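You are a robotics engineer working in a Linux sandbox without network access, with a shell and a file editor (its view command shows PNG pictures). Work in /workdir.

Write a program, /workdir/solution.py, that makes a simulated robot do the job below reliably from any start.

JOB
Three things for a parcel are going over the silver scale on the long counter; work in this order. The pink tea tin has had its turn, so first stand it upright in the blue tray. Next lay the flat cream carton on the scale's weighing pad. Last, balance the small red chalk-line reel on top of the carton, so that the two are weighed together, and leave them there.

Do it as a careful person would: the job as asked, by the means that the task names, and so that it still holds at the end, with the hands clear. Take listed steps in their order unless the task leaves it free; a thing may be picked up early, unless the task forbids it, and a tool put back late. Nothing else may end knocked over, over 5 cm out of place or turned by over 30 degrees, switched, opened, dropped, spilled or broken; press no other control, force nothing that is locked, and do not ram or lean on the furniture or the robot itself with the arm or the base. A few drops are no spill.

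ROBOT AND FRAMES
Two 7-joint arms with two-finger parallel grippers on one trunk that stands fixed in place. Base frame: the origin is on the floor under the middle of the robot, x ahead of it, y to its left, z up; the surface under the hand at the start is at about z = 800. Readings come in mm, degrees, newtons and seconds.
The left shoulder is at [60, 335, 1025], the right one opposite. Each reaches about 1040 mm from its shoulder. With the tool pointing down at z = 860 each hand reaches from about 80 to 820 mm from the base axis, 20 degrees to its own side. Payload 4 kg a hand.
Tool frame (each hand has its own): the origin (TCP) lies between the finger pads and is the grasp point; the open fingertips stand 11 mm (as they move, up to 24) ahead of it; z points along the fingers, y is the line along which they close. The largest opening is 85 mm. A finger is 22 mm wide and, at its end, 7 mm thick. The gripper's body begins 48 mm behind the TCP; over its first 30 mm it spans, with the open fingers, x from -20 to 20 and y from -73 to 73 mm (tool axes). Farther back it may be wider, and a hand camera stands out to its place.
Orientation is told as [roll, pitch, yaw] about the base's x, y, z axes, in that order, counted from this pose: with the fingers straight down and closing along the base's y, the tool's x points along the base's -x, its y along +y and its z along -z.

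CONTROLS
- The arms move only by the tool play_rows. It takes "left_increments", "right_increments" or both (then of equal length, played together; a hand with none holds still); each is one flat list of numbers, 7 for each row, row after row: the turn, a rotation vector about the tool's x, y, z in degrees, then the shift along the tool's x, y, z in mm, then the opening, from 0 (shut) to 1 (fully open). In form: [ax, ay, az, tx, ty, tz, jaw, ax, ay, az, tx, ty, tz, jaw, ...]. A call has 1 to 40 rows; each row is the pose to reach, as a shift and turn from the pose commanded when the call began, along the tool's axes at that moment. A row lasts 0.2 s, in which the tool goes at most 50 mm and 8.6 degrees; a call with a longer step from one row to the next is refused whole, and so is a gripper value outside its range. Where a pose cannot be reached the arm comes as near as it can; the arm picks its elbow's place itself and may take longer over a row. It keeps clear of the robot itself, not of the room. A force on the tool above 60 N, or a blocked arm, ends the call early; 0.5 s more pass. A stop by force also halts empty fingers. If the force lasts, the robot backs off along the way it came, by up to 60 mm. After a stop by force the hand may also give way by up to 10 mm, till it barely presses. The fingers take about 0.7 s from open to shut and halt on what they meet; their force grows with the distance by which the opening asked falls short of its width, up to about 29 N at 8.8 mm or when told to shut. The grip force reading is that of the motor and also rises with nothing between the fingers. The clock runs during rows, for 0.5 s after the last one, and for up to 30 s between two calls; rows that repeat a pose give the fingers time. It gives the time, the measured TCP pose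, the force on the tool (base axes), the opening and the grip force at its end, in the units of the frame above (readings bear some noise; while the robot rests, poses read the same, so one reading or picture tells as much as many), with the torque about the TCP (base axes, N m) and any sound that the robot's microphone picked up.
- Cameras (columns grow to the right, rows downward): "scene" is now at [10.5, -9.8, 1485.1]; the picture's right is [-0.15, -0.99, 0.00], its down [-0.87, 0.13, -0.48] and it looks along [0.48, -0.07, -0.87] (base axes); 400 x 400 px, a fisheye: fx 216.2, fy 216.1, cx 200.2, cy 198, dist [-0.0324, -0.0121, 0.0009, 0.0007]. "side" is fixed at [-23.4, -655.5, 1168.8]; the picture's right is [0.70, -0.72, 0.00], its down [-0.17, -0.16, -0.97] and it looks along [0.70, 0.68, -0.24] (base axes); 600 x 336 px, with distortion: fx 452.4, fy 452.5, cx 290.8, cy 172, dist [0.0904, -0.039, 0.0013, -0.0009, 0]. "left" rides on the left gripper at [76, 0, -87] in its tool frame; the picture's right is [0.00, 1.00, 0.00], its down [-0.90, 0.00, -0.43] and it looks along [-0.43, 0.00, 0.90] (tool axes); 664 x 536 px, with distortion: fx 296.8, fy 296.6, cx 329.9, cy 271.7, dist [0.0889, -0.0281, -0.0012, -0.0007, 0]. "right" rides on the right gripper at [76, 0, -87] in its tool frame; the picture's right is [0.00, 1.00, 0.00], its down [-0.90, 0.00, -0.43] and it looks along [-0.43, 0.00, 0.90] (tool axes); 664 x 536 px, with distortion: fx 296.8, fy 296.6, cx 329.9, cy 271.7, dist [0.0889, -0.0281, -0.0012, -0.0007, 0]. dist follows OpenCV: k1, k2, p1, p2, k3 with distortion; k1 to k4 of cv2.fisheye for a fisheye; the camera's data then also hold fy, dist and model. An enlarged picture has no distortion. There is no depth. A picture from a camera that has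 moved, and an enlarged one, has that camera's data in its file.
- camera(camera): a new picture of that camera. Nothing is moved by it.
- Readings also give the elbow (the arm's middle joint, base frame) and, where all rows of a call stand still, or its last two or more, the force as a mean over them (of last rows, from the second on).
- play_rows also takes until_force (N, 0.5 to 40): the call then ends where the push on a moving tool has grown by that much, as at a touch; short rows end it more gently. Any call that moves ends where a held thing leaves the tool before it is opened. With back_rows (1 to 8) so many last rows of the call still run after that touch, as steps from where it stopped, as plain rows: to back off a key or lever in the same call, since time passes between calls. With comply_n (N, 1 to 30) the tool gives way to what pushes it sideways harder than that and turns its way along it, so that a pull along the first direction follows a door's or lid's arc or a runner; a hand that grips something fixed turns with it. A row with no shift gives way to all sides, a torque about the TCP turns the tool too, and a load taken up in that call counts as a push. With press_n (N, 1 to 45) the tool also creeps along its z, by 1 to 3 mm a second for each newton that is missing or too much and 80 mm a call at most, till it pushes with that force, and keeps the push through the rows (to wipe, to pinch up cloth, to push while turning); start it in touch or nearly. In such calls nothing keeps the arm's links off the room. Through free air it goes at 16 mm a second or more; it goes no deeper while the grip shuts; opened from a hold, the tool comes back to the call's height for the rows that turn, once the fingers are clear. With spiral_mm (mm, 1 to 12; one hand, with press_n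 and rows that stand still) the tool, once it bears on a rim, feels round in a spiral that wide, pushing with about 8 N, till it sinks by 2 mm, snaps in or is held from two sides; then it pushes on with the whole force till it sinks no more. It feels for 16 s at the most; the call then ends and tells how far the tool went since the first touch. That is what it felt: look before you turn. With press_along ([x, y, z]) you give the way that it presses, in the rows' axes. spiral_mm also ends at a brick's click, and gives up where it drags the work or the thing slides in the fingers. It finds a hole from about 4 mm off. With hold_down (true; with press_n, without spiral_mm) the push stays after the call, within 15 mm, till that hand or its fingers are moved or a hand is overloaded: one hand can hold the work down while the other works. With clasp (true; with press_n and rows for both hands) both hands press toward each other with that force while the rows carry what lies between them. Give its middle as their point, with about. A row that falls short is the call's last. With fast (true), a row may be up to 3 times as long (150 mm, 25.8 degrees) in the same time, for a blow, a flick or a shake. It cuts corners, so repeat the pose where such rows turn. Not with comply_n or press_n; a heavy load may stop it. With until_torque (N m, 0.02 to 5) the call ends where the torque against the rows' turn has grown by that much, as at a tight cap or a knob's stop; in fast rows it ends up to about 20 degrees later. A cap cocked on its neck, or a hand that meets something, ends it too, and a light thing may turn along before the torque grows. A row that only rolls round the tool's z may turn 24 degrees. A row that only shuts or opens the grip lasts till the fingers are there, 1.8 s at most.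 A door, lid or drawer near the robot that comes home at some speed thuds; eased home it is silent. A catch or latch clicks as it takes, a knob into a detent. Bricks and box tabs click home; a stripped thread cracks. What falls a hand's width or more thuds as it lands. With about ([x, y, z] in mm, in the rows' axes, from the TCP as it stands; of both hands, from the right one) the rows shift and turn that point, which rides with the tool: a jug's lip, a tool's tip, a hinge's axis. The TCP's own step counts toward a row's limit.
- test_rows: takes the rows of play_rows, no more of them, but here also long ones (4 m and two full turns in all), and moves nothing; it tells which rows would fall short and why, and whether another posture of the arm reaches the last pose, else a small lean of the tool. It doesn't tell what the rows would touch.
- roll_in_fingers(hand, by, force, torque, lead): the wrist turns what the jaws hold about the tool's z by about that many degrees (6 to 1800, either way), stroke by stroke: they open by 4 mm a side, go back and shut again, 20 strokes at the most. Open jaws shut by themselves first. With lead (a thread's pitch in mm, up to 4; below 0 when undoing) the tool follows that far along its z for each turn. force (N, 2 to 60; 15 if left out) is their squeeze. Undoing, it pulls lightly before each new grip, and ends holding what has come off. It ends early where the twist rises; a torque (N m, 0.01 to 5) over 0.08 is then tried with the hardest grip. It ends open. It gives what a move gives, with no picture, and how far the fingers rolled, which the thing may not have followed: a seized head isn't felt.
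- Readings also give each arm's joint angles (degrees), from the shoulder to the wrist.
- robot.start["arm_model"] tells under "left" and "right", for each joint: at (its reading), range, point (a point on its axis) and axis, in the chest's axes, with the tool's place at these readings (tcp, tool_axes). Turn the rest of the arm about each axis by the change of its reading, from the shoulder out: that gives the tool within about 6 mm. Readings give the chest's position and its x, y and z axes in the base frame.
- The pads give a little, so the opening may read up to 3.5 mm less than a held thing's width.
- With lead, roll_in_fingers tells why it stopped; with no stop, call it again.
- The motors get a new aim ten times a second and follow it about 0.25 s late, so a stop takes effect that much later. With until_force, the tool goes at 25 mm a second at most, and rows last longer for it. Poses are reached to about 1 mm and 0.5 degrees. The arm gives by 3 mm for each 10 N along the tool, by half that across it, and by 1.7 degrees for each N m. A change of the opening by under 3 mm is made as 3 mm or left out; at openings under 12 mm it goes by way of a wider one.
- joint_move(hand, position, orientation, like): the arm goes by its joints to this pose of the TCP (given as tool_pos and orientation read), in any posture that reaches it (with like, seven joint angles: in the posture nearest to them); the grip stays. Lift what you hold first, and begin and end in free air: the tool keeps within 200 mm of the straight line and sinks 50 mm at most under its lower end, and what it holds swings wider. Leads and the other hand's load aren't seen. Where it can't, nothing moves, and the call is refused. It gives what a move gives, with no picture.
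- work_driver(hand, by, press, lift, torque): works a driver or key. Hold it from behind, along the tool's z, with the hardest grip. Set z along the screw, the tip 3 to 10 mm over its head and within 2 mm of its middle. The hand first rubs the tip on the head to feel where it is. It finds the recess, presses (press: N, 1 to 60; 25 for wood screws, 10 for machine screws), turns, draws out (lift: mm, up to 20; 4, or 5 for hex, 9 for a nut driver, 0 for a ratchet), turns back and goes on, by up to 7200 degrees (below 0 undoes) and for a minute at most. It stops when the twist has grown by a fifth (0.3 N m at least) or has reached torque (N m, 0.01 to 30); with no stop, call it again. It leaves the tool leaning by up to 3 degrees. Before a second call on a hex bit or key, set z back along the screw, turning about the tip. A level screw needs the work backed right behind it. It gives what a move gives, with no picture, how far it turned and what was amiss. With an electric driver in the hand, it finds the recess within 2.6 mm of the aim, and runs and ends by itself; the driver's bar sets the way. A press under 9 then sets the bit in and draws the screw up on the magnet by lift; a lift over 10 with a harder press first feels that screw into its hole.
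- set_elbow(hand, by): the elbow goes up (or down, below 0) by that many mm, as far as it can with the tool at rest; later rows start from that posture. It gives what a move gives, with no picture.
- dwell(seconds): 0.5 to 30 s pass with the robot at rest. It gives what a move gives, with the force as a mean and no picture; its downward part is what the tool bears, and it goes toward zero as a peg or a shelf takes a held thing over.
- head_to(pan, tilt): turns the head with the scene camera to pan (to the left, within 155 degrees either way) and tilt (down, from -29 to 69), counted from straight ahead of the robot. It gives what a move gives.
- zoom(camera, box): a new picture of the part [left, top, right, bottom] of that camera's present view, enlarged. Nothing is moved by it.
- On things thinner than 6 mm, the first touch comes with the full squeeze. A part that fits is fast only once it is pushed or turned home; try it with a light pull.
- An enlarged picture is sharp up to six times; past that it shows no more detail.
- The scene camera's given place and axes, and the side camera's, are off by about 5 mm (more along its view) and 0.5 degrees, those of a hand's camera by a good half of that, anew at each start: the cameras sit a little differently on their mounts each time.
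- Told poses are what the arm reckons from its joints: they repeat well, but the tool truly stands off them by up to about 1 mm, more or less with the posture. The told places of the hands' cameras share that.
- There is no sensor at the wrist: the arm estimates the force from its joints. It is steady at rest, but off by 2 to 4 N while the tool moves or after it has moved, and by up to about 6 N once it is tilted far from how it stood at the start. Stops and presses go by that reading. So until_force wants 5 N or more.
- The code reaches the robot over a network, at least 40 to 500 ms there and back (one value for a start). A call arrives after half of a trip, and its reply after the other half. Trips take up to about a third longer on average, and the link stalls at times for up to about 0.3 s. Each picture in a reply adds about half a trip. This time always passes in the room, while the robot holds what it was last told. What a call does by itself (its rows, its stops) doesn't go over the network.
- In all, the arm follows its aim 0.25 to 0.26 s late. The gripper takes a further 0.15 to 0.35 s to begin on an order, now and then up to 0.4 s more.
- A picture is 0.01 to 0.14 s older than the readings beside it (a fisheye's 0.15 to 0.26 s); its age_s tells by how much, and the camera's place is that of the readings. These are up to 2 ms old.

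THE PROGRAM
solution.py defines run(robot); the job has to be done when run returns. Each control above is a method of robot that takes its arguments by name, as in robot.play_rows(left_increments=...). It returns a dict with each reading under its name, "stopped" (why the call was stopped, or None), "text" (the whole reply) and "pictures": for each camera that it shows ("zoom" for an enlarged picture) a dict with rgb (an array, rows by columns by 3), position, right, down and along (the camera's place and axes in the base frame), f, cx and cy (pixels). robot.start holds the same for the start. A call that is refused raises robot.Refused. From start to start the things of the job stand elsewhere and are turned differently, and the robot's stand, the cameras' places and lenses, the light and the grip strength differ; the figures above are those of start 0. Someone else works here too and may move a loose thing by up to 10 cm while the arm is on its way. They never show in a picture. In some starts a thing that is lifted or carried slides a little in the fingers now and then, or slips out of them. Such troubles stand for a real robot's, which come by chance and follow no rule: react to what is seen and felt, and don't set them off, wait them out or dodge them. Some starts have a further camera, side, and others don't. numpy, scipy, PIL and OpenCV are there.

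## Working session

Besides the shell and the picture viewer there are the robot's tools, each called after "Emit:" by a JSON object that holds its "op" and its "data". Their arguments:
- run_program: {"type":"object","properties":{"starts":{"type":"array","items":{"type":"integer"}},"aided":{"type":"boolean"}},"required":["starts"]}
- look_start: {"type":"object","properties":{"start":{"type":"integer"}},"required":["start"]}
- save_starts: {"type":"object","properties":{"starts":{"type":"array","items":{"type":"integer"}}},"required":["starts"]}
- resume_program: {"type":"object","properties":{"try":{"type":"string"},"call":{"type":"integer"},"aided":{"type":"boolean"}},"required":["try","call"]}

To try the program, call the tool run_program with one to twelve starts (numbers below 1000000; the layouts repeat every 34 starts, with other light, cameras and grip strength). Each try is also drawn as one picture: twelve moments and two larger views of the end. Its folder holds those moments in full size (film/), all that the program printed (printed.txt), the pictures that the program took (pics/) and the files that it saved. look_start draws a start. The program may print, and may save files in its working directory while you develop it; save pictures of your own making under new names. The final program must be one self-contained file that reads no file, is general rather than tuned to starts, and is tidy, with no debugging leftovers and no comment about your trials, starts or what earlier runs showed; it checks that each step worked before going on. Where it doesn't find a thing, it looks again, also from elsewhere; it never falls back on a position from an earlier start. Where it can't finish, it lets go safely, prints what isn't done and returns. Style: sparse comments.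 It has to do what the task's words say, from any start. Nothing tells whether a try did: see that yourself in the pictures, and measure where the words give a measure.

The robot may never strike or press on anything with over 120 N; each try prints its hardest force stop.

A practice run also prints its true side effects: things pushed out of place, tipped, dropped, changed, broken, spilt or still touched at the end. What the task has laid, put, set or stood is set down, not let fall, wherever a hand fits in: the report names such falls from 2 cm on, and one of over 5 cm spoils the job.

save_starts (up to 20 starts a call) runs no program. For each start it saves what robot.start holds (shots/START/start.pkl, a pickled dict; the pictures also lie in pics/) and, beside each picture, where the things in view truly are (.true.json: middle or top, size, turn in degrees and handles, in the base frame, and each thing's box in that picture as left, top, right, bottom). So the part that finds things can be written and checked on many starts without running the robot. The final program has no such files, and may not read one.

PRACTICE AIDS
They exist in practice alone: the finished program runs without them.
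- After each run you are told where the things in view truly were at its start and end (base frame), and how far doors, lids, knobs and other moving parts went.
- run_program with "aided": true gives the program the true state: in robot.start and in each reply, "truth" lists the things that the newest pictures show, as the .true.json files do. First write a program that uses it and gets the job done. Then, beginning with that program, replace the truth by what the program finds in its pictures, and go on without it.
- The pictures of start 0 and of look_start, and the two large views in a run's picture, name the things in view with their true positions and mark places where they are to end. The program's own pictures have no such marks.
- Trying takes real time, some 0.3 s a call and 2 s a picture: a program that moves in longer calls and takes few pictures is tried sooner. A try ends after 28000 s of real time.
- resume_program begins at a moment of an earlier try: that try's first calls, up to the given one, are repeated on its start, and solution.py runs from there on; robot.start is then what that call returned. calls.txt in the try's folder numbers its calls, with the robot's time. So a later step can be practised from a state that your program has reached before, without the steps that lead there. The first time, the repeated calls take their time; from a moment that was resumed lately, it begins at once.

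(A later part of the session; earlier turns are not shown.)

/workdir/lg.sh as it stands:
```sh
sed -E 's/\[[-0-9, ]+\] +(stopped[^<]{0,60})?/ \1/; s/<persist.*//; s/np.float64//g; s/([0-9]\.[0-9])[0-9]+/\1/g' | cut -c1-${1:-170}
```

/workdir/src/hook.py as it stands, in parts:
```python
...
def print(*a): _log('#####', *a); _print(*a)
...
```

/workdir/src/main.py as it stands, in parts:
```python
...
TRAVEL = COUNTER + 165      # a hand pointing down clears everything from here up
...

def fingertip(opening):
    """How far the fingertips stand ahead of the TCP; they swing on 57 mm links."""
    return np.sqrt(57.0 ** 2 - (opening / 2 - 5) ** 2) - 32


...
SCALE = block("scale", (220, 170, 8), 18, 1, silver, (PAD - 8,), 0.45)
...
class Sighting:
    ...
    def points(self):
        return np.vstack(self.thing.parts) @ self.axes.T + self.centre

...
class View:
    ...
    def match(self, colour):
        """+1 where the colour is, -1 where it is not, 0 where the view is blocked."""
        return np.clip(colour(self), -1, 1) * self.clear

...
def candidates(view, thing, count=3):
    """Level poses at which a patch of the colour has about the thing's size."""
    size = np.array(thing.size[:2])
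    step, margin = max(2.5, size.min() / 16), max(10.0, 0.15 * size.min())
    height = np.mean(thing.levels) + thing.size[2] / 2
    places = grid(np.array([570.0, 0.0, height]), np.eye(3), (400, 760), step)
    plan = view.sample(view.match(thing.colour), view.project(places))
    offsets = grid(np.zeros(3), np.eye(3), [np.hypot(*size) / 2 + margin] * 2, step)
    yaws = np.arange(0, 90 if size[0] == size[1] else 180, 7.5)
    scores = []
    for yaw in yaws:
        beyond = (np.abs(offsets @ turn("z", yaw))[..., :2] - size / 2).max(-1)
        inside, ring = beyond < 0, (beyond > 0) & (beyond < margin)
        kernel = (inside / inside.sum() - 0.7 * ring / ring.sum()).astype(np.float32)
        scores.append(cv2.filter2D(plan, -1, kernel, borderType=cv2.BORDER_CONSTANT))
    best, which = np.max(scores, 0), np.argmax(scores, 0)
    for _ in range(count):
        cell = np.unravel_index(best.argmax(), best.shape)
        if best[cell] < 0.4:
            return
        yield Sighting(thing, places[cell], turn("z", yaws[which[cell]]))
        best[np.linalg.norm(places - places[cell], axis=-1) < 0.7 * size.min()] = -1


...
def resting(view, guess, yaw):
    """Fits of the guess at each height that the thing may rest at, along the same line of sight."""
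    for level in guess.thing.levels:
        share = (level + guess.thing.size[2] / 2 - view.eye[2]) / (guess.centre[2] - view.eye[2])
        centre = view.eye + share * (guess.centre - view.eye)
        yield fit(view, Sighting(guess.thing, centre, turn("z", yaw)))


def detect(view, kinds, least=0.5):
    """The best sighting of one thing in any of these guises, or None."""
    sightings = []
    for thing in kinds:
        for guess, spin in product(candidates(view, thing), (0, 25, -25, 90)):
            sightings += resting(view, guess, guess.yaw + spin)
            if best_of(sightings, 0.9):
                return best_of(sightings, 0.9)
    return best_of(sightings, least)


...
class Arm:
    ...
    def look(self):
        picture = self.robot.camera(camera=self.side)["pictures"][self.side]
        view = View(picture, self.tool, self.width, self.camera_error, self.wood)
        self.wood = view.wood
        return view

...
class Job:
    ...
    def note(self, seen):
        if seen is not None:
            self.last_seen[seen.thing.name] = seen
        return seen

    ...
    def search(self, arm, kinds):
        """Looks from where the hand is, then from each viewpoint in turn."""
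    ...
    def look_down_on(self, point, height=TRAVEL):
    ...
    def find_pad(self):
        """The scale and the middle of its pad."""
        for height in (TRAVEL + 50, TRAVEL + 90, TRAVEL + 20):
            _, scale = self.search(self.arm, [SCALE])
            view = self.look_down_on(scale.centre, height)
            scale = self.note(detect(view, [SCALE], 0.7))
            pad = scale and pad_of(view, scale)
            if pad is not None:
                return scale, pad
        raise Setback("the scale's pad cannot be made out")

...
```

View /workdir/m.png

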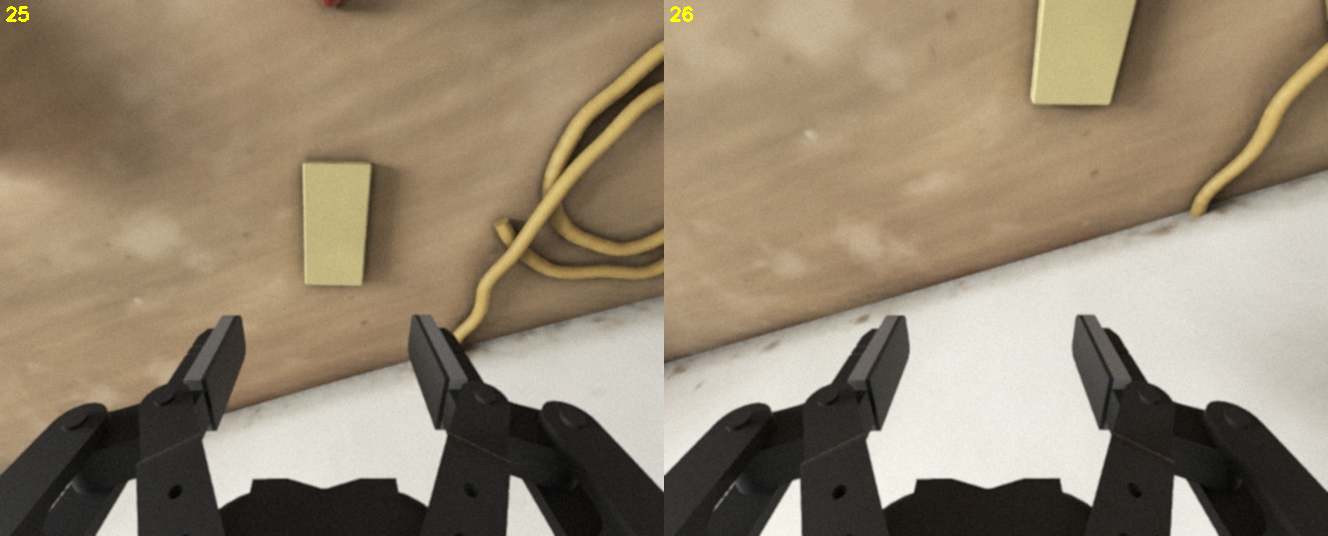

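```bash
cd /workdir && python3 - <<'EOF'
s=open('src/main.py').read()
def rep(a,b):
    global s
    assert s.count(a)==1,(s.count(a),a)
    s=s.replace(a,b)
rep('''def fingertip(opening):''','''def over_counter(points):
    """False toward the wall behind the counter and the floor before it, which are as grey as the scale."""
    return (points[..., 0] > 260) & (points[..., 0] < 860)


def fingertip(opening):''')
rep('''    best, which = np.max(scores, 0), np.argmax(scores, 0)
''','''    best, which = np.max(scores, 0) * over_counter(places), np.argmax(scores, 0)
''')
rep('''            sightings += resting(view, guess, guess.yaw + spin)
''','''            sightings += [s for s in resting(view, guess, guess.yaw + spin) if over_counter(s.centre)]
''')
rep('''        for height in (TRAVEL + 50, TRAVEL + 90, TRAVEL + 20):
            _, scale = self.search(self.arm, [SCALE])
            view = self.look_down_on(scale.centre, height)
            scale = self.note(detect(view, [SCALE], 0.7))
''','''        for height in (TRAVEL + 50, TRAVEL + 90, TRAVEL + 20):
            scale = self.last_seen.pop(SCALE.name, None) or self.search(self.arm, [SCALE])[1]
            view = self.look_down_on(scale.centre, height)
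            scale = detect(view, [SCALE], 0.7)
''')
rep('''            if pad is not None:
                return scale, pad
''','''            if pad is not None:
                return self.note(scale), pad
''')
open('src/main.py','w').write(s)
EOF
grep -n "note(" src/main.py; cat ev.py | head -30
```

```text
651:    def note(self, seen):
677:            seen = self.note(detect(view, kinds))
698:            aim, seen = seen, self.note(measure(view, kinds) or detect(view, kinds))
716:        return self.note(fit(view, lid, UPRIGHT, (4, 3)))
839:                return self.note(scale), pad
894:                seen = self.note(now)
916:        return view, self.note(held)
from ds import *; from mont import mont
import sys,time
sys.path.insert(0,'src')
from main import *
NAMES={'tea tin':'lid','tray':'parts tray','scale':'parts scale','carton':'small carton','reel':'chalk line reel'}
def tpose(th,T):
    t=T[NAMES[th.name]]; c=np.array(t['centre']); yaw=t['yaw']
    if th.name=='scale': c[2]=818-th.size[2]/2; yaw+=90
    return c,yaw
def mkview(s,err=None): 
    f=s.get('first'); w=None
    if f is not None:
        if 'wood' not in f: f['wood']=View(f['pic'],f['pose'],f['width'],np.zeros(3)).wood
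        w=f['wood']
    v=View(s['pic'],s['pose'],s['width'],s.get('err',np.zeros(3)) if err is None else err,w); v.rgb=cv2.undistort(s['pic']['rgb'],v.lens,np.array(s['pic']['dist'],float)); return v
def draw(v,sg,im,col=(0,255,0)):
    for part in sg.thing.parts:
        for p in outline(v,part,sg.centre,sg.axes)[1]: cv2.circle(im,(int(round(p[0])),int(round(p[1]))),1,col,-1)
def bgr(v): return np.ascontiguousarray(v.rgb[...,::-1])
def show(s): return 'None' if s is None else '%s%s %s yaw %.1f tilt %.1f sup %.2f vis %.2f fill %.2f q %.2f' % (s.thing.name, '' if s.thing.name != 'reel' else s.thing.size, s.centre.round(1), s.yaw, s.tilt, s.support, s.visible, s.fill,s.quality)
```

```bash
cd /workdir && cat src/main.py src/hook.py > solution.py && python3 -c "import ast;ast.parse(open('solution.py').read())" && cat > odd.py <<'EOF'
"""Lists what departs from the plain course in dev logs: misses, setbacks, weak fits, far places."""
import sys,glob,re
for d in sorted(glob.glob(sys.argv[1]),key=lambda d:int(d.split('start')[1])):
    L=open(d+'/log.txt').read().split('\n'); o=[]; look=''; grips=0
    for l in L:
        m=re.match(r'\s+look (\d+) \w+ (\S+)',l)
        if m: look=m.group(1)+':'+'<'.join(m.group(2).split('<')[:2])
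        if 'None' in l: o.append(look+' '+l.strip())
        if '#####' in l and 'Done' not in l: o.append(l[6:])
        if 'stopped' in l and 'lower_to_touch' not in l: o.append('STOP '+l.split()[-1][:40])
        m=re.match(r'\s+(detect|measure|in_hand) (\D+?)(\(.*\))? \[([^\]]*)\].* sup (\S+) vis (\S+)',l)
        if m and float(m.group(5))<0.56: o.append(look+' weak %s %s %s'%(m.group(1),m.group(2),m.group(5)))
    print(d.split('start')[1],'looks',look.split(':')[0],'|',' ; '.join(o)[:420])
EOF
python3 odd.py 'runs/013_*'
```

```text
68 looks 52 | 19:search<inspect detect None ; STOP move<carry<put_on<lay_carton_on_pad ; lay carton on pad: it slipped out of the fingers ; 26:look_down_on<find_pad detect None ; 27:search<find_pad detect None
69 looks 38 | 29:search<inspect detect None
70 looks 39 | 19:search<inspect detect None
71 looks 44 | STOP move<carry<put_on<lay_carton_on_pad ; lay carton on pad: it slipped out of the fingers
72 looks 49 | 19:search<inspect detect None ; STOP move<carry<put_on<balance_reel_on_carton ; balance reel on carton: it slipped out of the fingers
73 looks 38 | 
74 looks 39 | 19:search<inspect detect None
75 looks 39 | 
76 looks 38 | 18:search<inspect detect None
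77 looks 41 | 
78 looks 41 | 
79 looks 38 | 
```

Emit:
{"op": "run_program", "data": {"starts": [80,81,82,83,84,85,86,87,88,89,90,91], "aided": true}}

```text
start 80: the program ran to its end; ended at 136 s after 100 calls; force stops 0; side effects: none; picture: runs/014_start80/film.png
truly, at the start (base frame, mm): tea tin middle [448.0, 30.0, 874.0], turned -90.0 degrees; parts tray middle [371.0, 274.0, 820.0], turned 87.0 degrees; small carton middle [659.0, -272.0, 809.0], turned -106.0 degrees; parts scale pan top [448.0, 30.0, 818.0], turned -90.0 degrees; chalk line reel middle [354.0, -210.0, 813.0], turned -105.0 degrees; lid middle [448.0, 30.0, 925.0], turned -90.0 degrees; concealed hinge middle [398.0, 190.0, 810.0], turned 86.0 degrees; concealed hinge arm middle [402.0, 237.0, 811.0], turned to -0.0 degrees (shut 0.0, open 100.0); parts scale tare button middle [344.0, -25.0, 819.0], slid to -0.0 (shut 0.0, open 2.0); parts scale middle [430.0, 30.0, 809.0], turned -90.0 degrees; disc sander switch middle [376.0, -470.0, 871.0], slid to 0.0 (shut 0.0, open 12.0); disc sander middle [373.0, -464.0, 856.0], turned -58.0 degrees; flat foam wrapper middle [668.0, 242.0, 1505.0]; yellow bowl middle [660.0, -150.0, 1516.0], turned -90.0 degrees; rubbing stone middle [672.0, 285.0, 810.0], turned -35.0 degrees
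truly, at the end (base frame, mm): tea tin middle [367.0, 324.0, 860.0], turned -90.0 degrees; parts tray middle [371.0, 274.0, 820.0], turned 87.0 degrees; small carton middle [451.0, 35.0, 827.0], turned -90.0 degrees; parts scale pan top [448.0, 30.0, 818.0], turned -90.0 degrees; chalk line reel middle [451.0, 36.0, 849.0], turned -90.0 degrees; lid middle [367.0, 324.0, 911.0], turned -90.0 degrees; parts scale tare button middle [344.0, -25.0, 819.0], slid to -0.0 (shut 0.0, open 2.0); disc sander switch middle [376.0, -470.0, 871.0], slid to 0.0 (shut 0.0, open 12.0); parts scale middle [430.0, 30.0, 809.0], turned -90.0 degrees; disc sander middle [373.0, -464.0, 856.0], turned -58.0 degrees; wad of brown packing middle [520.0, 700.0, 870.0], turned -90.0 degrees; concealed hinge arm middle [402.0, 237.0, 811.0], turned to -0.0 degrees (shut 0.0, open 100.0); concealed hinge middle [398.0, 190.0, 810.0], turned 86.0 degrees
truly, parts that move: concealed hinge arm turns from 0 (shut) to 100 (open) degrees: -0 at the start, -0 to -0 on the way, -0 at the end; parts scale tare button slides from 0 (shut) to 2 (open) mm: -0 at the start, -0 to -0 on the way, -0 at the end; disc sander switch slides from 0 (shut) to 12 (open) mm: 0 at the start, 0 to 0 on the way, 0 at the end; right middle base cupboard door turns from 0 (shut) to 100 (open) degrees: 0 at the start, 0 to 0 on the way, 0 at the end
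Done: the tin stands in the tray, and the reel rests on the carton on the scale's pad.

start 81: the program ran to its end; ended at 168 s after 117 calls; force stops 0; side effects: none; picture: runs/014_start81/film.png
truly, at the start (base frame, mm): tea tin middle [448.0, 89.0, 874.0], turned -90.0 degrees; parts tray middle [339.0, 342.0, 820.0], turned -75.0 degrees; small carton middle [645.0, -253.0, 809.0], turned 46.0 degrees; parts scale pan top [448.0, 89.0, 818.0], turned -90.0 degrees; chalk line reel middle [439.0, -61.0, 813.0], turned -98.0 degrees; lid middle [448.0, 89.0, 925.0], turned -90.0 degrees; parts scale tare button middle [344.0, 34.0, 819.0], slid to -0.0 (shut 0.0, open 2.0); parts scale middle [430.0, 89.0, 809.0], turned -90.0 degrees; concealed hinge arm middle [299.0, 368.0, 811.0], turned to -0.0 degrees (shut 0.0, open 100.0); disc sander switch middle [376.0, -420.0, 871.0], slid to 0.0 (shut 0.0, open 12.0); concealed hinge middle [287.0, 414.0, 810.0], turned -76.0 degrees; disc sander middle [373.0, -414.0, 856.0], turned -58.0 degrees; water level tube middle [734.0, 77.0, 808.0]; rubbing stone middle [672.0, 343.0, 810.0], turned -35.0 degrees
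truly, at the end (base frame, mm): tea tin middle [368.0, 297.0, 860.0], turned -90.0 degrees; parts tray middle [339.0, 342.0, 820.0], turned -75.0 degrees; small carton middle [447.0, 90.0, 827.0], turned 90.0 degrees; parts scale pan top [448.0, 89.0, 818.0], turned -90.0 degrees; chalk line reel middle [446.0, 89.0, 849.0], turned -91.0 degrees; lid middle [368.0, 297.0, 911.0], turned -90.0 degrees; disc sander switch middle [376.0, -420.0, 871.0], slid to 0.0 (shut 0.0, open 12.0); disc sander middle [373.0, -414.0, 856.0], turned -58.0 degrees; concealed hinge middle [287.0, 414.0, 810.0], turned -76.0 degrees; parts scale tare button middle [344.0, 34.0, 819.0], slid to -0.0 (shut 0.0, open 2.0); concealed hinge arm middle [299.0, 368.0, 811.0], turned to -0.0 degrees (shut 0.0, open 100.0); parts scale middle [430.0, 89.0, 809.0], turned -90.0 degrees; wad of brown packing middle [520.0, 750.0, 870.0], turned -90.0 degrees
truly, parts that move: parts scale tare button slides from 0 (shut) to 2 (open) mm: -0 at the start, -0 to -0 on the way, -0 at the end; concealed hinge arm turns from 0 (shut) to 100 (open) degrees: -0 at the start, -0 to -0 on the way, -0 at the end; disc sander switch slides from 0 (shut) to 12 (open) mm: 0 at the start, 0 to 0 on the way, 0 at the end
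lay carton on pad: it slipped out of the fingers
Done: the tin stands in the tray, and the reel rests on the carton on the scale's pad.

start 82: the program ran to its end; ended at 130 s after 98 calls; force stops 0; side effects: none; picture: runs/014_start82/film.png
truly, at the start (base frame, mm): tea tin middle [420.0, 0.0, 874.0], turned -90.0 degrees; parts tray middle [408.0, 288.0, 820.0], turned -49.0 degrees; small carton middle [622.0, -248.0, 809.0], turned 136.0 degrees; parts scale pan top [420.0, 0.0, 818.0], turned -90.0 degrees; chalk line reel middle [352.0, -257.0, 813.0], turned 8.0 degrees; lid middle [420.0, 0.0, 925.0], turned -90.0 degrees; parts scale tare button middle [316.0, -55.0, 819.0], slid to -0.0 (shut 0.0, open 2.0); parts scale middle [402.0, 0.0, 809.0], turned -90.0 degrees; disc sander switch middle [376.0, -470.0, 871.0], slid to 0.0 (shut 0.0, open 12.0); concealed hinge arm middle [360.0, 294.0, 811.0], turned to -0.0 degrees (shut 0.0, open 100.0); disc sander middle [373.0, -464.0, 856.0], turned -58.0 degrees; concealed hinge middle [330.0, 331.0, 810.0], turned -51.0 degrees; rubbing stone middle [644.0, 255.0, 810.0], turned -35.0 degrees
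truly, at the end (base frame, mm): tea tin middle [442.0, 256.0, 860.0], turned -90.0 degrees; parts tray middle [408.0, 288.0, 820.0], turned -49.0 degrees; small carton middle [420.0, 3.0, 827.0], turned 90.0 degrees; parts scale pan top [420.0, 0.0, 818.0], turned -90.0 degrees; chalk line reel middle [420.0, 2.0, 849.0], turned 91.0 degrees; parts scale tare button middle [316.0, -55.0, 819.0], slid to -0.0 (shut 0.0, open 2.0); parts scale middle [402.0, 0.0, 809.0], turned -90.0 degrees; lid middle [442.0, 256.0, 911.0], turned -90.0 degrees; disc sander switch middle [376.0, -470.0, 871.0], slid to 0.0 (shut 0.0, open 12.0); disc sander middle [373.0, -464.0, 856.0], turned -58.0 degrees; wad of brown packing middle [520.0, 700.0, 870.0], turned -90.0 degrees; concealed hinge middle [330.0, 331.0, 810.0], turned -51.0 degrees; concealed hinge arm middle [360.0, 294.0, 811.0], turned to -0.0 degrees (shut 0.0, open 100.0)
truly, parts that move: parts scale tare button slides from 0 (shut) to 2 (open) mm: -0 at the start, -0 to -0 on the way, -0 at the end; disc sander switch slides from 0 (shut) to 12 (open) mm: 0 at the start, 0 to 0 on the way, 0 at the end; concealed hinge arm turns from 0 (shut) to 100 (open) degrees: -0 at the start, -0 to -0 on the way, -0 at the end; right middle base cupboard door turns from 0 (shut) to 100 (open) degrees: 0 at the start, 0 to 0 on the way, 0 at the end
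Done: the tin stands in the tray, and the reel rests on the carton on the scale's pad.

start 83: the program ran to its end; ended at 165 s after 106 calls; force stops 0; side effects: none; picture: runs/014_start83/film.png
truly, at the start (base frame, mm): tea tin middle [498.0, 234.0, 874.0], turned -90.0 degrees; parts tray middle [480.0, 454.0, 820.0], turned 0.0 degrees; small carton middle [534.0, 77.0, 809.0], turned 11.0 degrees; parts scale pan top [498.0, 234.0, 818.0], turned -90.0 degrees; chalk line reel middle [374.0, -55.0, 813.0], turned -109.0 degrees; lid middle [498.0, 234.0, 925.0], turned -90.0 degrees; parts scale tare button middle [394.0, 179.0, 819.0], slid to -0.0 (shut 0.0, open 2.0); concealed hinge arm middle [444.0, 422.0, 811.0], turned to -0.0 degrees (shut 0.0, open 100.0); concealed hinge middle [397.0, 423.0, 810.0], turned -2.0 degrees; parts scale middle [480.0, 234.0, 809.0], turned -90.0 degrees; disc sander switch middle [426.0, -420.0, 871.0], slid to 0.0 (shut 0.0, open 12.0)
truly, at the end (base frame, mm): tea tin middle [538.0, 472.0, 860.0], turned -89.0 degrees; parts tray middle [480.0, 454.0, 820.0], turned 0.0 degrees; small carton middle [498.0, 238.0, 827.0], turned 91.0 degrees; parts scale pan top [498.0, 234.0, 818.0], turned -90.0 degrees; chalk line reel middle [497.0, 239.0, 849.0], turned -90.0 degrees; lid middle [538.0, 472.0, 911.0], turned -89.0 degrees; disc sander switch middle [426.0, -420.0, 871.0], slid to 0.0 (shut 0.0, open 12.0); disc sander middle [423.0, -414.0, 856.0], turned -58.0 degrees; concealed hinge middle [397.0, 423.0, 810.0], turned -2.0 degrees; concealed hinge arm middle [444.0, 422.0, 811.0], turned to -0.0 degrees (shut 0.0, open 100.0); wad of brown packing middle [570.0,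 750.0, 870.0], turned -90.0 degrees; parts scale middle [480.0, 234.0, 809.0], turned -90.0 degrees; parts scale tare button middle [394.0, 179.0, 819.0], slid to -0.0 (shut 0.0, open 2.0)
truly, parts that move: parts scale tare button slides from 0 (shut) to 2 (open) mm: -0 at the start, -0 to -0 on the way, -0 at the end; concealed hinge arm turns from 0 (shut) to 100 (open) degrees: -0 at the start, -0 to -0 on the way, -0 at the end; disc sander switch slides from 0 (shut) to 12 (open) mm: 0 at the start, 0 to 0 on the way, 0 at the end
Done: the tin stands in the tray, and the reel rests on the carton on the scale's pad.

start 84: the program ran to its end; ended at 195 s after 102 calls; force stops 0; side effects: none; picture: runs/014_start84/film.png
truly, at the start (base frame, mm): tea tin middle [498.0, 34.0, 874.0], turned -90.0 degrees; parts tray middle [440.0, 306.0, 820.0], turned -175.0 degrees; small carton middle [705.0, -215.0, 809.0], turned 173.0 degrees; parts scale pan top [498.0, 34.0, 818.0], turned -90.0 degrees; chalk line reel middle [365.0, -98.0, 813.0], turned -95.0 degrees; lid middle [498.0, 34.0, 925.0], turned -90.0 degrees; parts scale middle [480.0, 34.0, 809.0], turned -90.0 degrees; parts scale tare button middle [394.0, -21.0, 819.0], slid to -0.0 (shut 0.0, open 2.0); concealed hinge arm middle [473.0, 341.0, 811.0], turned to -0.0 degrees (shut 0.0, open 100.0); concealed hinge middle [520.0, 344.0, 810.0], turned -177.0 degrees; disc sander switch middle [426.0, -470.0, 871.0], slid to 0.0 (shut 0.0, open 12.0); disc sander middle [423.0, -464.0, 856.0], turned -58.0 degrees; rubbing stone middle [722.0, 289.0, 810.0], turned -35.0 degrees
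truly, at the end (base frame, mm): tea tin middle [399.0, 288.0, 860.0], turned -90.0 degrees; parts tray middle [440.0, 306.0, 820.0], turned -175.0 degrees; small carton middle [500.0, 37.0, 827.0], turned -90.0 degrees; parts scale pan top [498.0, 34.0, 818.0], turned -90.0 degrees; chalk line reel middle [499.0, 34.0, 849.0], turned -91.0 degrees; lid middle [399.0, 288.0, 911.0], turned -90.0 degrees; disc sander switch middle [426.0, -470.0, 871.0], slid to 0.0 (shut 0.0, open 12.0); disc sander middle [423.0, -464.0, 856.0], turned -58.0 degrees; parts scale middle [480.0, 34.0, 809.0], turned -90.0 degrees; concealed hinge arm middle [473.0, 341.0, 811.0], turned to -0.0 degrees (shut 0.0, open 100.0); wad of brown packing middle [570.0, 700.0, 870.0], turned -90.0 degrees; concealed hinge middle [520.0, 344.0, 810.0], turned -177.0 degrees
truly, parts that move: parts scale tare button slides from 0 (shut) to 2 (open) mm: -0 at the start, -0 to -0 on the way, -0 at the end; concealed hinge arm turns from 0 (shut) to 100 (open) degrees: -0 at the start, -0 to -0 on the way, -0 at the end; disc sander switch slides from 0 (shut) to 12 (open) mm: 0 at the start, 0 to 0 on the way, 0 at the end
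Done: the tin stands in the tray, and the reel rests on the carton on the scale's pad.

start 85: the program ran to its end; ended at 137 s after 99 calls; force stops 0; side effects: none; picture: runs/014_start85/film.png
truly, at the start (base frame, mm): tea tin middle [498.0, 157.0, 874.0], turned -90.0 degrees; parts tray middle [480.0, 377.0, 820.0], turned 0.0 degrees; small carton middle [535.0, -82.0, 809.0], turned -46.0 degrees; parts scale pan top [498.0, 157.0, 818.0], turned -90.0 degrees; chalk line reel middle [369.0, -245.0, 813.0], turned 158.0 degrees; lid middle [498.0, 157.0, 925.0], turned -90.0 degrees; parts scale tare button middle [394.0, 102.0, 819.0], slid to -0.0 (shut 0.0, open 2.0); parts scale middle [480.0, 157.0, 809.0], turned -90.0 degrees; concealed hinge middle [397.0, 346.0, 810.0], turned -2.0 degrees; concealed hinge arm middle [444.0, 345.0, 811.0], turned to -0.0 degrees (shut 0.0, open 100.0); disc sander switch middle [426.0, -470.0, 871.0], slid to 0.0 (shut 0.0, open 12.0); disc sander middle [423.0, -464.0, 856.0], turned -58.0 degrees
truly, at the end (base frame, mm): tea tin middle [535.0, 394.0, 860.0], turned -90.0 degrees; parts tray middle [480.0, 377.0, 820.0], turned 0.0 degrees; small carton middle [499.0, 159.0, 827.0], turned -90.0 degrees; parts scale pan top [498.0, 157.0, 818.0], turned -90.0 degrees; chalk line reel middle [500.0, 159.0, 849.0], turned -90.0 degrees; lid middle [535.0, 394.0, 911.0], turned -90.0 degrees; disc sander switch middle [426.0, -470.0, 871.0], slid to 0.0 (shut 0.0, open 12.0); disc sander middle [423.0, -464.0, 856.0], turned -58.0 degrees; concealed hinge middle [397.0, 346.0, 810.0], turned -2.0 degrees; concealed hinge arm middle [444.0, 345.0, 811.0], turned to -0.0 degrees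 (shut 0.0, open 100.0); wad of brown packing middle [570.0, 700.0, 870.0], turned -90.0 degrees; parts scale tare button middle [394.0, 102.0, 819.0], slid to -0.0 (shut 0.0, open 2.0); parts scale middle [480.0, 157.0, 809.0], turned -90.0 degrees
truly, parts that move: parts scale tare button slides from 0 (shut) to 2 (open) mm: -0 at the start, -0 to -0 on the way, -0 at the end; concealed hinge arm turns from 0 (shut) to 100 (open) degrees: -0 at the start, -0 to -0 on the way, -0 at the end; disc sander switch slides from 0 (shut) to 12 (open) mm: 0 at the start, 0 to 0 on the way, 0 at the end; right middle base cupboard door turns from 0 (shut) to 100 (open) degrees: 0 at the start, 0 to 0 on the way, 0 at the end
Done: the tin stands in the tray, and the reel rests on the carton on the scale's pad.

start 86: the program ran to its end; ended at 161 s after 101 calls; force stops 0; side effects: none; picture: runs/014_start86/film.png
truly, at the start (base frame, mm): tea tin middle [548.0, 189.0, 874.0], turned -90.0 degrees; parts tray middle [530.0, 409.0, 820.0], turned 0.0 degrees; small carton middle [613.0, 15.0, 809.0], turned -17.0 degrees; chalk line reel middle [486.0, -158.0, 813.0], turned -118.0 degrees; lid middle [548.0, 189.0, 925.0], turned -90.0 degrees; concealed hinge middle [447.0, 378.0, 810.0], turned -2.0 degrees; concealed hinge arm middle [494.0, 377.0, 811.0], turned to -0.0 degrees (shut 0.0, open 100.0); parts scale middle [530.0, 189.0, 809.0], turned -90.0 degrees; parts scale tare button middle [444.0, 134.0, 819.0], slid to -0.0 (shut 0.0, open 2.0); rubbing stone middle [772.0, 443.0, 810.0], turned -35.0 degrees
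truly, at the end (base frame, mm): tea tin middle [583.0, 409.0, 860.0], turned -90.0 degrees; parts tray middle [530.0, 409.0, 820.0], turned 0.0 degrees; small carton middle [548.0, 189.0, 827.0], turned 90.0 degrees; parts scale pan top [548.0, 189.0, 818.0], turned -90.0 degrees; chalk line reel middle [548.0, 189.0, 849.0], turned -90.0 degrees; disc sander switch middle [476.0, -420.0, 871.0], slid to 0.0 (shut 0.0, open 12.0); lid middle [583.0, 409.0, 911.0], turned -90.0 degrees; disc sander middle [473.0, -414.0, 856.0], turned -58.0 degrees; concealed hinge middle [447.0, 378.0, 810.0], turned -2.0 degrees; concealed hinge arm middle [494.0, 377.0, 811.0], turned to -0.0 degrees (shut 0.0, open 100.0); parts scale tare button middle [444.0, 134.0, 819.0], slid to -0.0 (shut 0.0, open 2.0); wad of brown packing middle [620.0, 750.0, 870.0], turned -90.0 degrees
truly, parts that move: concealed hinge arm turns from 0 (shut) to 100 (open) degrees: -0 at the start, -0 to -0 on the way, -0 at the end; parts scale tare button slides from 0 (shut) to 2 (open) mm: -0 at the start, -0 to -0 on the way, -0 at the end; disc sander switch slides from 0 (shut) to 12 (open) mm: 0 at the start, 0 to 0 on the way, 0 at the end; right middle base cupboard door turns from 0 (shut) to 100 (open) degrees: 0 at the start, 0 to 0 on the way, 0 at the end
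Done: the tin stands in the tray, and the reel rests on the carton on the scale's pad.

start 87: the program ran to its end; ended at 164 s after 121 calls; force stops 0; side effects: none; picture: runs/014_start87/film.png
truly, at the start (base frame, mm): tea tin middle [498.0, -11.0, 874.0], turned -90.0 degrees; parts tray middle [471.0, 260.0, 820.0], turned -141.0 degrees; small carton middle [447.0, -209.0, 809.0], turned 89.0 degrees; parts scale pan top [498.0, -11.0, 818.0], turned -90.0 degrees; chalk line reel middle [373.0, -216.0, 813.0], turned -80.0 degrees; lid middle [498.0, -11.0, 925.0], turned -90.0 degrees; concealed hinge arm middle [478.0, 307.0, 811.0], turned to -0.0 degrees (shut 0.0, open 100.0); disc sander switch middle [426.0, -520.0, 871.0], slid to 0.0 (shut 0.0, open 12.0); parts scale tare button middle [394.0, -66.0, 819.0], slid to -0.0 (shut 0.0, open 2.0); parts scale middle [480.0, -11.0, 809.0], turned -90.0 degrees; concealed hinge middle [516.0, 336.0, 810.0], turned -142.0 degrees; disc sander middle [423.0, -514.0, 856.0], turned -58.0 degrees; rubbing stone middle [722.0, 243.0, 810.0], turned -35.0 degrees
truly, at the end (base frame, mm): tea tin middle [438.0, 225.0, 860.0], turned -90.0 degrees; parts tray middle [471.0, 260.0, 820.0], turned -141.0 degrees; small carton middle [501.0, -12.0, 827.0], turned 90.0 degrees; parts scale pan top [498.0, -11.0, 818.0], turned -90.0 degrees; chalk line reel middle [498.0, -16.0, 849.0], turned -91.0 degrees; parts scale tare button middle [394.0, -66.0, 819.0], slid to -0.0 (shut 0.0, open 2.0); parts scale middle [480.0, -11.0, 809.0], turned -90.0 degrees; lid middle [438.0, 225.0, 911.0], turned -90.0 degrees; wad of brown packing middle [570.0, 650.0, 870.0], turned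 -90.0 degrees; disc sander switch middle [426.0, -520.0, 871.0], slid to 0.0 (shut 0.0, open 12.0); concealed hinge middle [516.0, 336.0, 810.0], turned -142.0 degrees; concealed hinge arm middle [478.0, 308.0, 811.0], turned to -0.0 degrees (shut 0.0, open 100.0); disc sander middle [423.0, -514.0, 856.0], turned -58.0 degrees
truly, parts that move: concealed hinge arm turns from 0 (shut) to 100 (open) degrees: -0 at the start, -0 to -0 on the way, -0 at the end; disc sander switch slides from 0 (shut) to 12 (open) mm: 0 at the start, 0 to 0 on the way, 0 at the end; parts scale tare button slides from 0 (shut) to 2 (open) mm: -0 at the start, -0 to -0 on the way, -0 at the end; right middle base cupboard door turns from 0 (shut) to 100 (open) degrees: 0 at the start, 0 to 0 on the way, 0 at the end
balance reel on carton: it slipped out of the fingers
Done: the tin stands in the tray, and the reel rests on the carton on the scale's pad.

start 88: the program ran to its end; ended at 155 s after 119 calls; force stops 0; side effects: none; picture: runs/014_start88/film.png
truly, at the start (base frame, mm): tea tin middle [448.0, 176.0, 874.0], turned -90.0 degrees; parts tray middle [430.0, 396.0, 820.0], turned 0.0 degrees; small carton middle [537.0, 12.0, 809.0], turned 56.0 degrees; chalk line reel middle [462.0, -147.0, 813.0], turned 67.0 degrees; lid middle [448.0, 176.0, 925.0], turned -90.0 degrees; parts scale middle [430.0, 176.0, 809.0], turned -90.0 degrees; concealed hinge arm middle [394.0, 364.0, 811.0], turned to -0.0 degrees (shut 0.0, open 100.0); concealed hinge middle [347.0, 365.0, 810.0], turned -2.0 degrees; parts scale tare button middle [344.0, 121.0, 819.0], slid to -0.0 (shut 0.0, open 2.0)
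truly, at the end (base frame, mm): tea tin middle [478.0, 414.0, 860.0], turned -90.0 degrees; parts tray middle [430.0, 396.0, 820.0], turned 0.0 degrees; small carton middle [449.0, 175.0, 827.0], turned 90.0 degrees; parts scale pan top [448.0, 176.0, 818.0], turned -90.0 degrees; chalk line reel middle [449.0, 174.0, 849.0], turned 90.0 degrees; lid middle [478.0, 414.0, 911.0], turned -90.0 degrees; disc sander switch middle [376.0, -470.0, 871.0], slid to 0.0 (shut 0.0, open 12.0); concealed hinge arm middle [394.0, 364.0, 811.0], turned to -0.0 degrees (shut 0.0, open 100.0); concealed hinge middle [347.0, 365.0, 810.0], turned -2.0 degrees; disc sander middle [373.0, -464.0, 856.0], turned -58.0 degrees; wad of brown packing middle [520.0, 700.0, 870.0], turned -90.0 degrees; parts scale tare button middle [344.0, 121.0, 819.0], slid to -0.0 (shut 0.0, open 2.0); rubbing stone middle [672.0, 431.0, 810.0], turned -35.0 degrees
truly, parts that move: concealed hinge arm turns from 0 (shut) to 100 (open) degrees: -0 at the start, -0 to -0 on the way, -0 at the end; parts scale tare button slides from 0 (shut) to 2 (open) mm: -0 at the start, -0 to -0 on the way, -0 at the end; disc sander switch slides from 0 (shut) to 12 (open) mm: 0 at the start, 0 to 0 on the way, 0 at the end
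balance reel on carton: it slipped out of the fingers
Done: the tin stands in the tray, and the reel rests on the carton on the scale's pad.

start 89: the program ran to its end; ended at 163 s after 101 calls; force stops 0; side effects: none; picture: runs/014_start89/film.png
truly, at the start (base frame, mm): tea tin middle [448.0, 124.0, 874.0], turned -90.0 degrees; parts tray middle [430.0, 344.0, 820.0], turned 0.0 degrees; small carton middle [468.0, -134.0, 809.0], turned -55.0 degrees; parts scale pan top [448.0, 124.0, 818.0], turned -90.0 degrees; chalk line reel middle [323.0, -259.0, 813.0], turned 135.0 degrees; lid middle [448.0, 124.0, 925.0], turned -90.0 degrees; parts scale middle [430.0, 124.0, 809.0], turned -90.0 degrees; concealed hinge arm middle [394.0, 312.0, 811.0], turned to -0.0 degrees (shut 0.0, open 100.0); concealed hinge middle [347.0, 313.0, 810.0], turned -2.0 degrees; parts scale tare button middle [344.0, 69.0, 819.0], slid to -0.0 (shut 0.0, open 2.0); rubbing stone middle [672.0, 379.0, 810.0], turned -35.0 degrees; disc sander switch middle [376.0, -470.0, 871.0], slid to 0.0 (shut 0.0, open 12.0)
truly, at the end (base frame, mm): tea tin middle [476.0, 359.0, 860.0], turned -90.0 degrees; parts tray middle [430.0, 344.0, 820.0], turned 0.0 degrees; small carton middle [447.0, 127.0, 827.0], turned -90.0 degrees; parts scale pan top [448.0, 124.0, 818.0], turned -90.0 degrees; chalk line reel middle [446.0, 125.0, 849.0], turned -89.0 degrees; lid middle [476.0, 359.0, 911.0], turned -90.0 degrees; disc sander switch middle [376.0, -470.0, 871.0], slid to 0.0 (shut 0.0, open 12.0); disc sander middle [373.0, -464.0, 856.0], turned -58.0 degrees; wad of brown packing middle [520.0, 700.0, 870.0], turned -90.0 degrees; concealed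 hinge arm middle [394.0, 312.0, 811.0], turned to -0.0 degrees (shut 0.0, open 100.0); concealed hinge middle [347.0, 313.0, 810.0], turned -2.0 degrees; parts scale tare button middle [344.0, 69.0, 819.0], slid to -0.0 (shut 0.0, open 2.0); parts scale middle [430.0, 124.0, 809.0], turned -90.0 degrees; rubbing stone middle [672.0, 379.0, 810.0], turned -35.0 degrees
truly, parts that move: concealed hinge arm turns from 0 (shut) to 100 (open) degrees: -0 at the start, -0 to -0 on the way, -0 at the end; parts scale tare button slides from 0 (shut) to 2 (open) mm: -0 at the start, -0 to -0 on the way, -0 at the end; disc sander switch slides from 0 (shut) to 12 (open) mm: 0 at the start, 0 to 0 on the way, 0 at the end; right middle base cupboard door turns from 0 (shut) to 100 (open) degrees: 0 at the start, 0 to 0 on the way, 0 at the end
Done: the tin stands in the tray, and the reel rests on the carton on the scale's pad.

start 90: the program ran to its end; ended at 161 s after 102 calls; force stops 0; side effects: none; picture: runs/014_start90/film.png
truly, at the start (base frame, mm): tea tin middle [448.0, 94.0, 874.0], turned -90.0 degrees; parts tray middle [430.0, 314.0, 820.0], turned 0.0 degrees; small carton middle [532.0, -89.0, 809.0], turned 178.0 degrees; parts scale pan top [448.0, 94.0, 818.0], turned -90.0 degrees; chalk line reel middle [399.0, -231.0, 813.0], turned 4.0 degrees; lid middle [448.0, 94.0, 925.0], turned -90.0 degrees; concealed hinge arm middle [394.0, 282.0, 811.0], turned to -0.0 degrees (shut 0.0, open 100.0); concealed hinge middle [347.0, 283.0, 810.0], turned -2.0 degrees; parts scale middle [430.0, 94.0, 809.0], turned -90.0 degrees; parts scale tare button middle [344.0, 39.0, 819.0], slid to -0.0 (shut 0.0, open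 2.0); disc sander switch middle [376.0, -470.0, 871.0], slid to 0.0 (shut 0.0, open 12.0); disc sander middle [373.0, -464.0, 856.0], turned -58.0 degrees; rubbing stone middle [672.0, 349.0, 810.0], turned -35.0 degrees
truly, at the end (base frame, mm): tea tin middle [485.0, 313.0, 860.0], turned -89.0 degrees; parts tray middle [430.0, 314.0, 820.0], turned 0.0 degrees; small carton middle [449.0, 99.0, 827.0], turned 90.0 degrees; parts scale pan top [448.0, 94.0, 818.0], turned -90.0 degrees; chalk line reel middle [448.0, 97.0, 849.0], turned 90.0 degrees; lid middle [485.0, 313.0, 911.0], turned -89.0 degrees; disc sander switch middle [376.0, -470.0, 871.0], slid to 0.0 (shut 0.0, open 12.0); disc sander middle [373.0, -464.0, 856.0], turned -58.0 degrees; parts scale tare button middle [344.0, 39.0, 819.0], slid to -0.0 (shut 0.0, open 2.0); wad of brown packing middle [520.0, 700.0, 870.0], turned -90.0 degrees; concealed hinge arm middle [394.0, 282.0, 811.0], turned to -0.0 degrees (shut 0.0, open 100.0); concealed hinge middle [347.0, 283.0, 810.0], turned -2.0 degrees; parts scale middle [430.0, 94.0, 809.0], turned -90.0 degrees
truly, parts that move: concealed hinge arm turns from 0 (shut) to 100 (open) degrees: -0 at the start, -0 to -0 on the way, -0 at the end; parts scale tare button slides from 0 (shut) to 2 (open) mm: -0 at the start, -0 to -0 on the way, -0 at the end; disc sander switch slides from 0 (shut) to 12 (open) mm: 0 at the start, 0 to 0 on the way, 0 at the end; right middle base cupboard door turns from 0 (shut) to 100 (open) degrees: 0 at the start, 0 to 0 on the way, 0 at the end
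Done: the tin stands in the tray, and the reel rests on the carton on the scale's pad.

start 91: the program ran to its end; ended at 169 s after 110 calls; force stops 0; side effects: none; picture: runs/014_start91/film.png
truly, at the start (base frame, mm): tea tin middle [448.0, 139.0, 874.0], turned -90.0 degrees; parts tray middle [430.0, 359.0, 820.0], turned 0.0 degrees; small carton middle [407.0, -235.0, 809.0], turned 29.0 degrees; chalk line reel middle [468.0, -55.0, 813.0], turned -165.0 degrees; lid middle [448.0, 139.0, 925.0], turned -90.0 degrees; concealed hinge arm middle [394.0, 327.0, 811.0], turned to -0.0 degrees (shut 0.0, open 100.0); concealed hinge middle [347.0, 328.0, 810.0], turned -2.0 degrees; parts scale middle [430.0, 139.0, 809.0], turned -90.0 degrees; parts scale tare button middle [344.0, 84.0, 819.0], slid to -0.0 (shut 0.0, open 2.0); rubbing stone middle [672.0, 394.0, 810.0], turned -35.0 degrees; water level tube middle [734.0, 27.0, 808.0]; disc sander middle [373.0, -464.0, 856.0], turned -58.0 degrees
truly, at the end (base frame, mm): tea tin middle [487.0, 354.0, 860.0], turned -91.0 degrees; parts tray middle [430.0, 359.0, 820.0], turned 0.0 degrees; small carton middle [448.0, 141.0, 827.0], turned 90.0 degrees; parts scale pan top [448.0, 139.0, 818.0], turned -90.0 degrees; chalk line reel middle [449.0, 142.0, 849.0], turned -91.0 degrees; lid middle [487.0, 354.0, 911.0], turned -91.0 degrees; disc sander switch middle [376.0, -470.0, 871.0], slid to 0.0 (shut 0.0, open 12.0); disc sander middle [373.0, -464.0, 856.0], turned -58.0 degrees; wad of brown packing middle [520.0, 700.0, 870.0], turned -90.0 degrees; concealed hinge arm middle [394.0, 327.0, 811.0], turned to -0.0 degrees (shut 0.0, open 100.0); concealed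 hinge middle [347.0, 328.0, 810.0], turned -2.0 degrees; parts scale tare button middle [344.0, 84.0, 819.0], slid to -0.0 (shut 0.0, open 2.0); parts scale middle [430.0, 139.0, 809.0], turned -90.0 degrees; rubbing stone middle [672.0, 394.0, 810.0], turned -35.0 degrees
truly, parts that move: concealed hinge arm turns from 0 (shut) to 100 (open) degrees: -0 at the start, -0 to -0 on the way, -0 at the end; parts scale tare button slides from 0 (shut) to 2 (open) mm: -0 at the start, -0 to -0 on the way, -0 at the end; disc sander switch slides from 0 (shut) to 12 (open) mm: 0 at the start, 0 to 0 on the way, 0 at the end
Done: the tin stands in the tray, and the reel rests on the carton on the scale's pad.
```

```bash
cd /workdir && python3 odd.py 'runs/014_*'; python3 st.py 'runs/014_*' | cut -c1-150
```

```text
80 looks 38 | 19:search<inspect detect None
81 looks 43 | 18:search<inspect detect None ; STOP move<carry<put_on<lay_carton_on_pad ; lay carton on pad: it slipped out of the fingers
82 looks 37 | 
83 looks 41 | 1:search<stand_tin_in_tray detect None ; 2:search<stand_tin_in_tray detect None ; 3:search<stand_tin_in_tray detect None ; 32:search<inspect detect None
84 looks 38 | 29:search<inspect detect None
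85 looks 37 | 28:search<inspect detect None
86 looks 38 | 29:search<inspect detect None
87 looks 45 | 28:search<inspect detect None ; STOP move<carry<put_on<balance_reel_on_carton ; balance reel on carton: it slipped out of the fingers
88 looks 44 | 29:search<inspect detect None ; STOP move<carry<put_on<balance_reel_on_carton ; balance reel on carton: it slipped out of the fingers
89 looks 38 | 29:search<inspect detect None
90 looks 39 | 26:carry<put_on weak in_hand carton 0.52 ; 30:search<inspect detect None
91 looks 41 | 
80 | tin 34/1 34/1 34/1 34/0 34/0 | carton -16/0 -17/0 | reel -11/2(0.68) -10/8
81 | tin 35/1 34/0 33/0 32/0 32/1 | carton -15/0 -16/0 -16/0 | reel -6/12 -8/13
82 | tin 35/1 35/0 35/1 35/0 35/0 | carton -14/0 -16/0 | reel -10/1 -11/5
83 | tin 34/1 34/1 34/0 34/0 34/1 | carton -17/2 -16/1 | reel -10/7(0.69) -10/10
84 | tin 36/1 36/1 36/0 36/0 36/0 | carton -16/0 -15/1 | reel -5/14 -7/15
85 | tin 32/5 31/1 33/2 34/0 34/0 | carton -14/1 -15/1 | reel -11/1 -11/7
86 | tin 35/1 34/1 35/0 35/0 34/0 | carton -17/0 -18/1 | reel -12/2(0.70) -11/10
87 | tin 35/1 29/0 23/3 24/1 24/0 | carton -14/1 -15/1 | reel -12/2 -5/16 -12/8
88 | tin 35/1 35/0 31/0 32/0 32/0 | carton -15/0 -24/1 | reel -11/4(0.71) -13/5
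89 | tin 36/1 36/0 36/0 36/0 35/0 | carton -16/1 -15/1(0.72) | reel -10/2 -10/6
90 | tin 36/0 36/0 36/0 36/0 36/0 | carton -15/1 -16/1(0.61) -16/1(0.52) | reel -11/4 -12/5
91 | tin 34/2 33/0 34/1 34/0 35/0 | carton -16/1(0.73) -26/1 | reel -11/5 -11/5
```

```bash
cd /workdir && cat sh2.py; python3 sh2.py 014_start83:1:pink 014_start83:3:pink 014_start90:26:cream; sed -n 3,14p runs/014_start83/log.txt | sh lg.sh 120
```

```text
from ev import *
import main
ims=[];lab=[]
for a in sys.argv[1:]:
    d,i,col=a.split(':'); s=load(glob.glob('runs/'+d)[0])[int(i)]; v=mkview(s)
    m=v.match(getattr(main,col)); im=bgr(v)
    ims+= [im, cv2.cvtColor(((m+1)*127).astype(np.uint8),cv2.COLOR_GRAY2BGR)]; lab+=[a,'']
mont(ims,'m.png',cols=4,scale=0.55,labels=lab)
  look 0 right calibrate<prepare
     fit fingers [ 406.9 -130.  1139.4] yaw 160.3 tilt 179.7 sup 0.6 vis 1.0 fill 0.3
  look 1 right search<stand_tin_in_tray
     detect None
6.5 right [ 410.2 -129.9 1139.1] -20 0 w 85.1 0.0 F [-1.0, -0.5, -0.6]  move<move_near<visit<search
  look 2 right search<stand_tin_in_tray
     detect None
8.9 right [ 500.4 -200.6 1070.9] -20 -18 w 85.1 0.1 F [0.9, 0.7, 0.0]  move<move_near<visit<search
  look 3 right search<stand_tin_in_tray
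     detect None
14.3 right [ 428.7   40.2 1069.4] -90 15 w 85.1 0.1 F [0.3, 0.0, 1.8]  move<move_near<visit<search
  look 4 right search<stand_tin_in_tray
```

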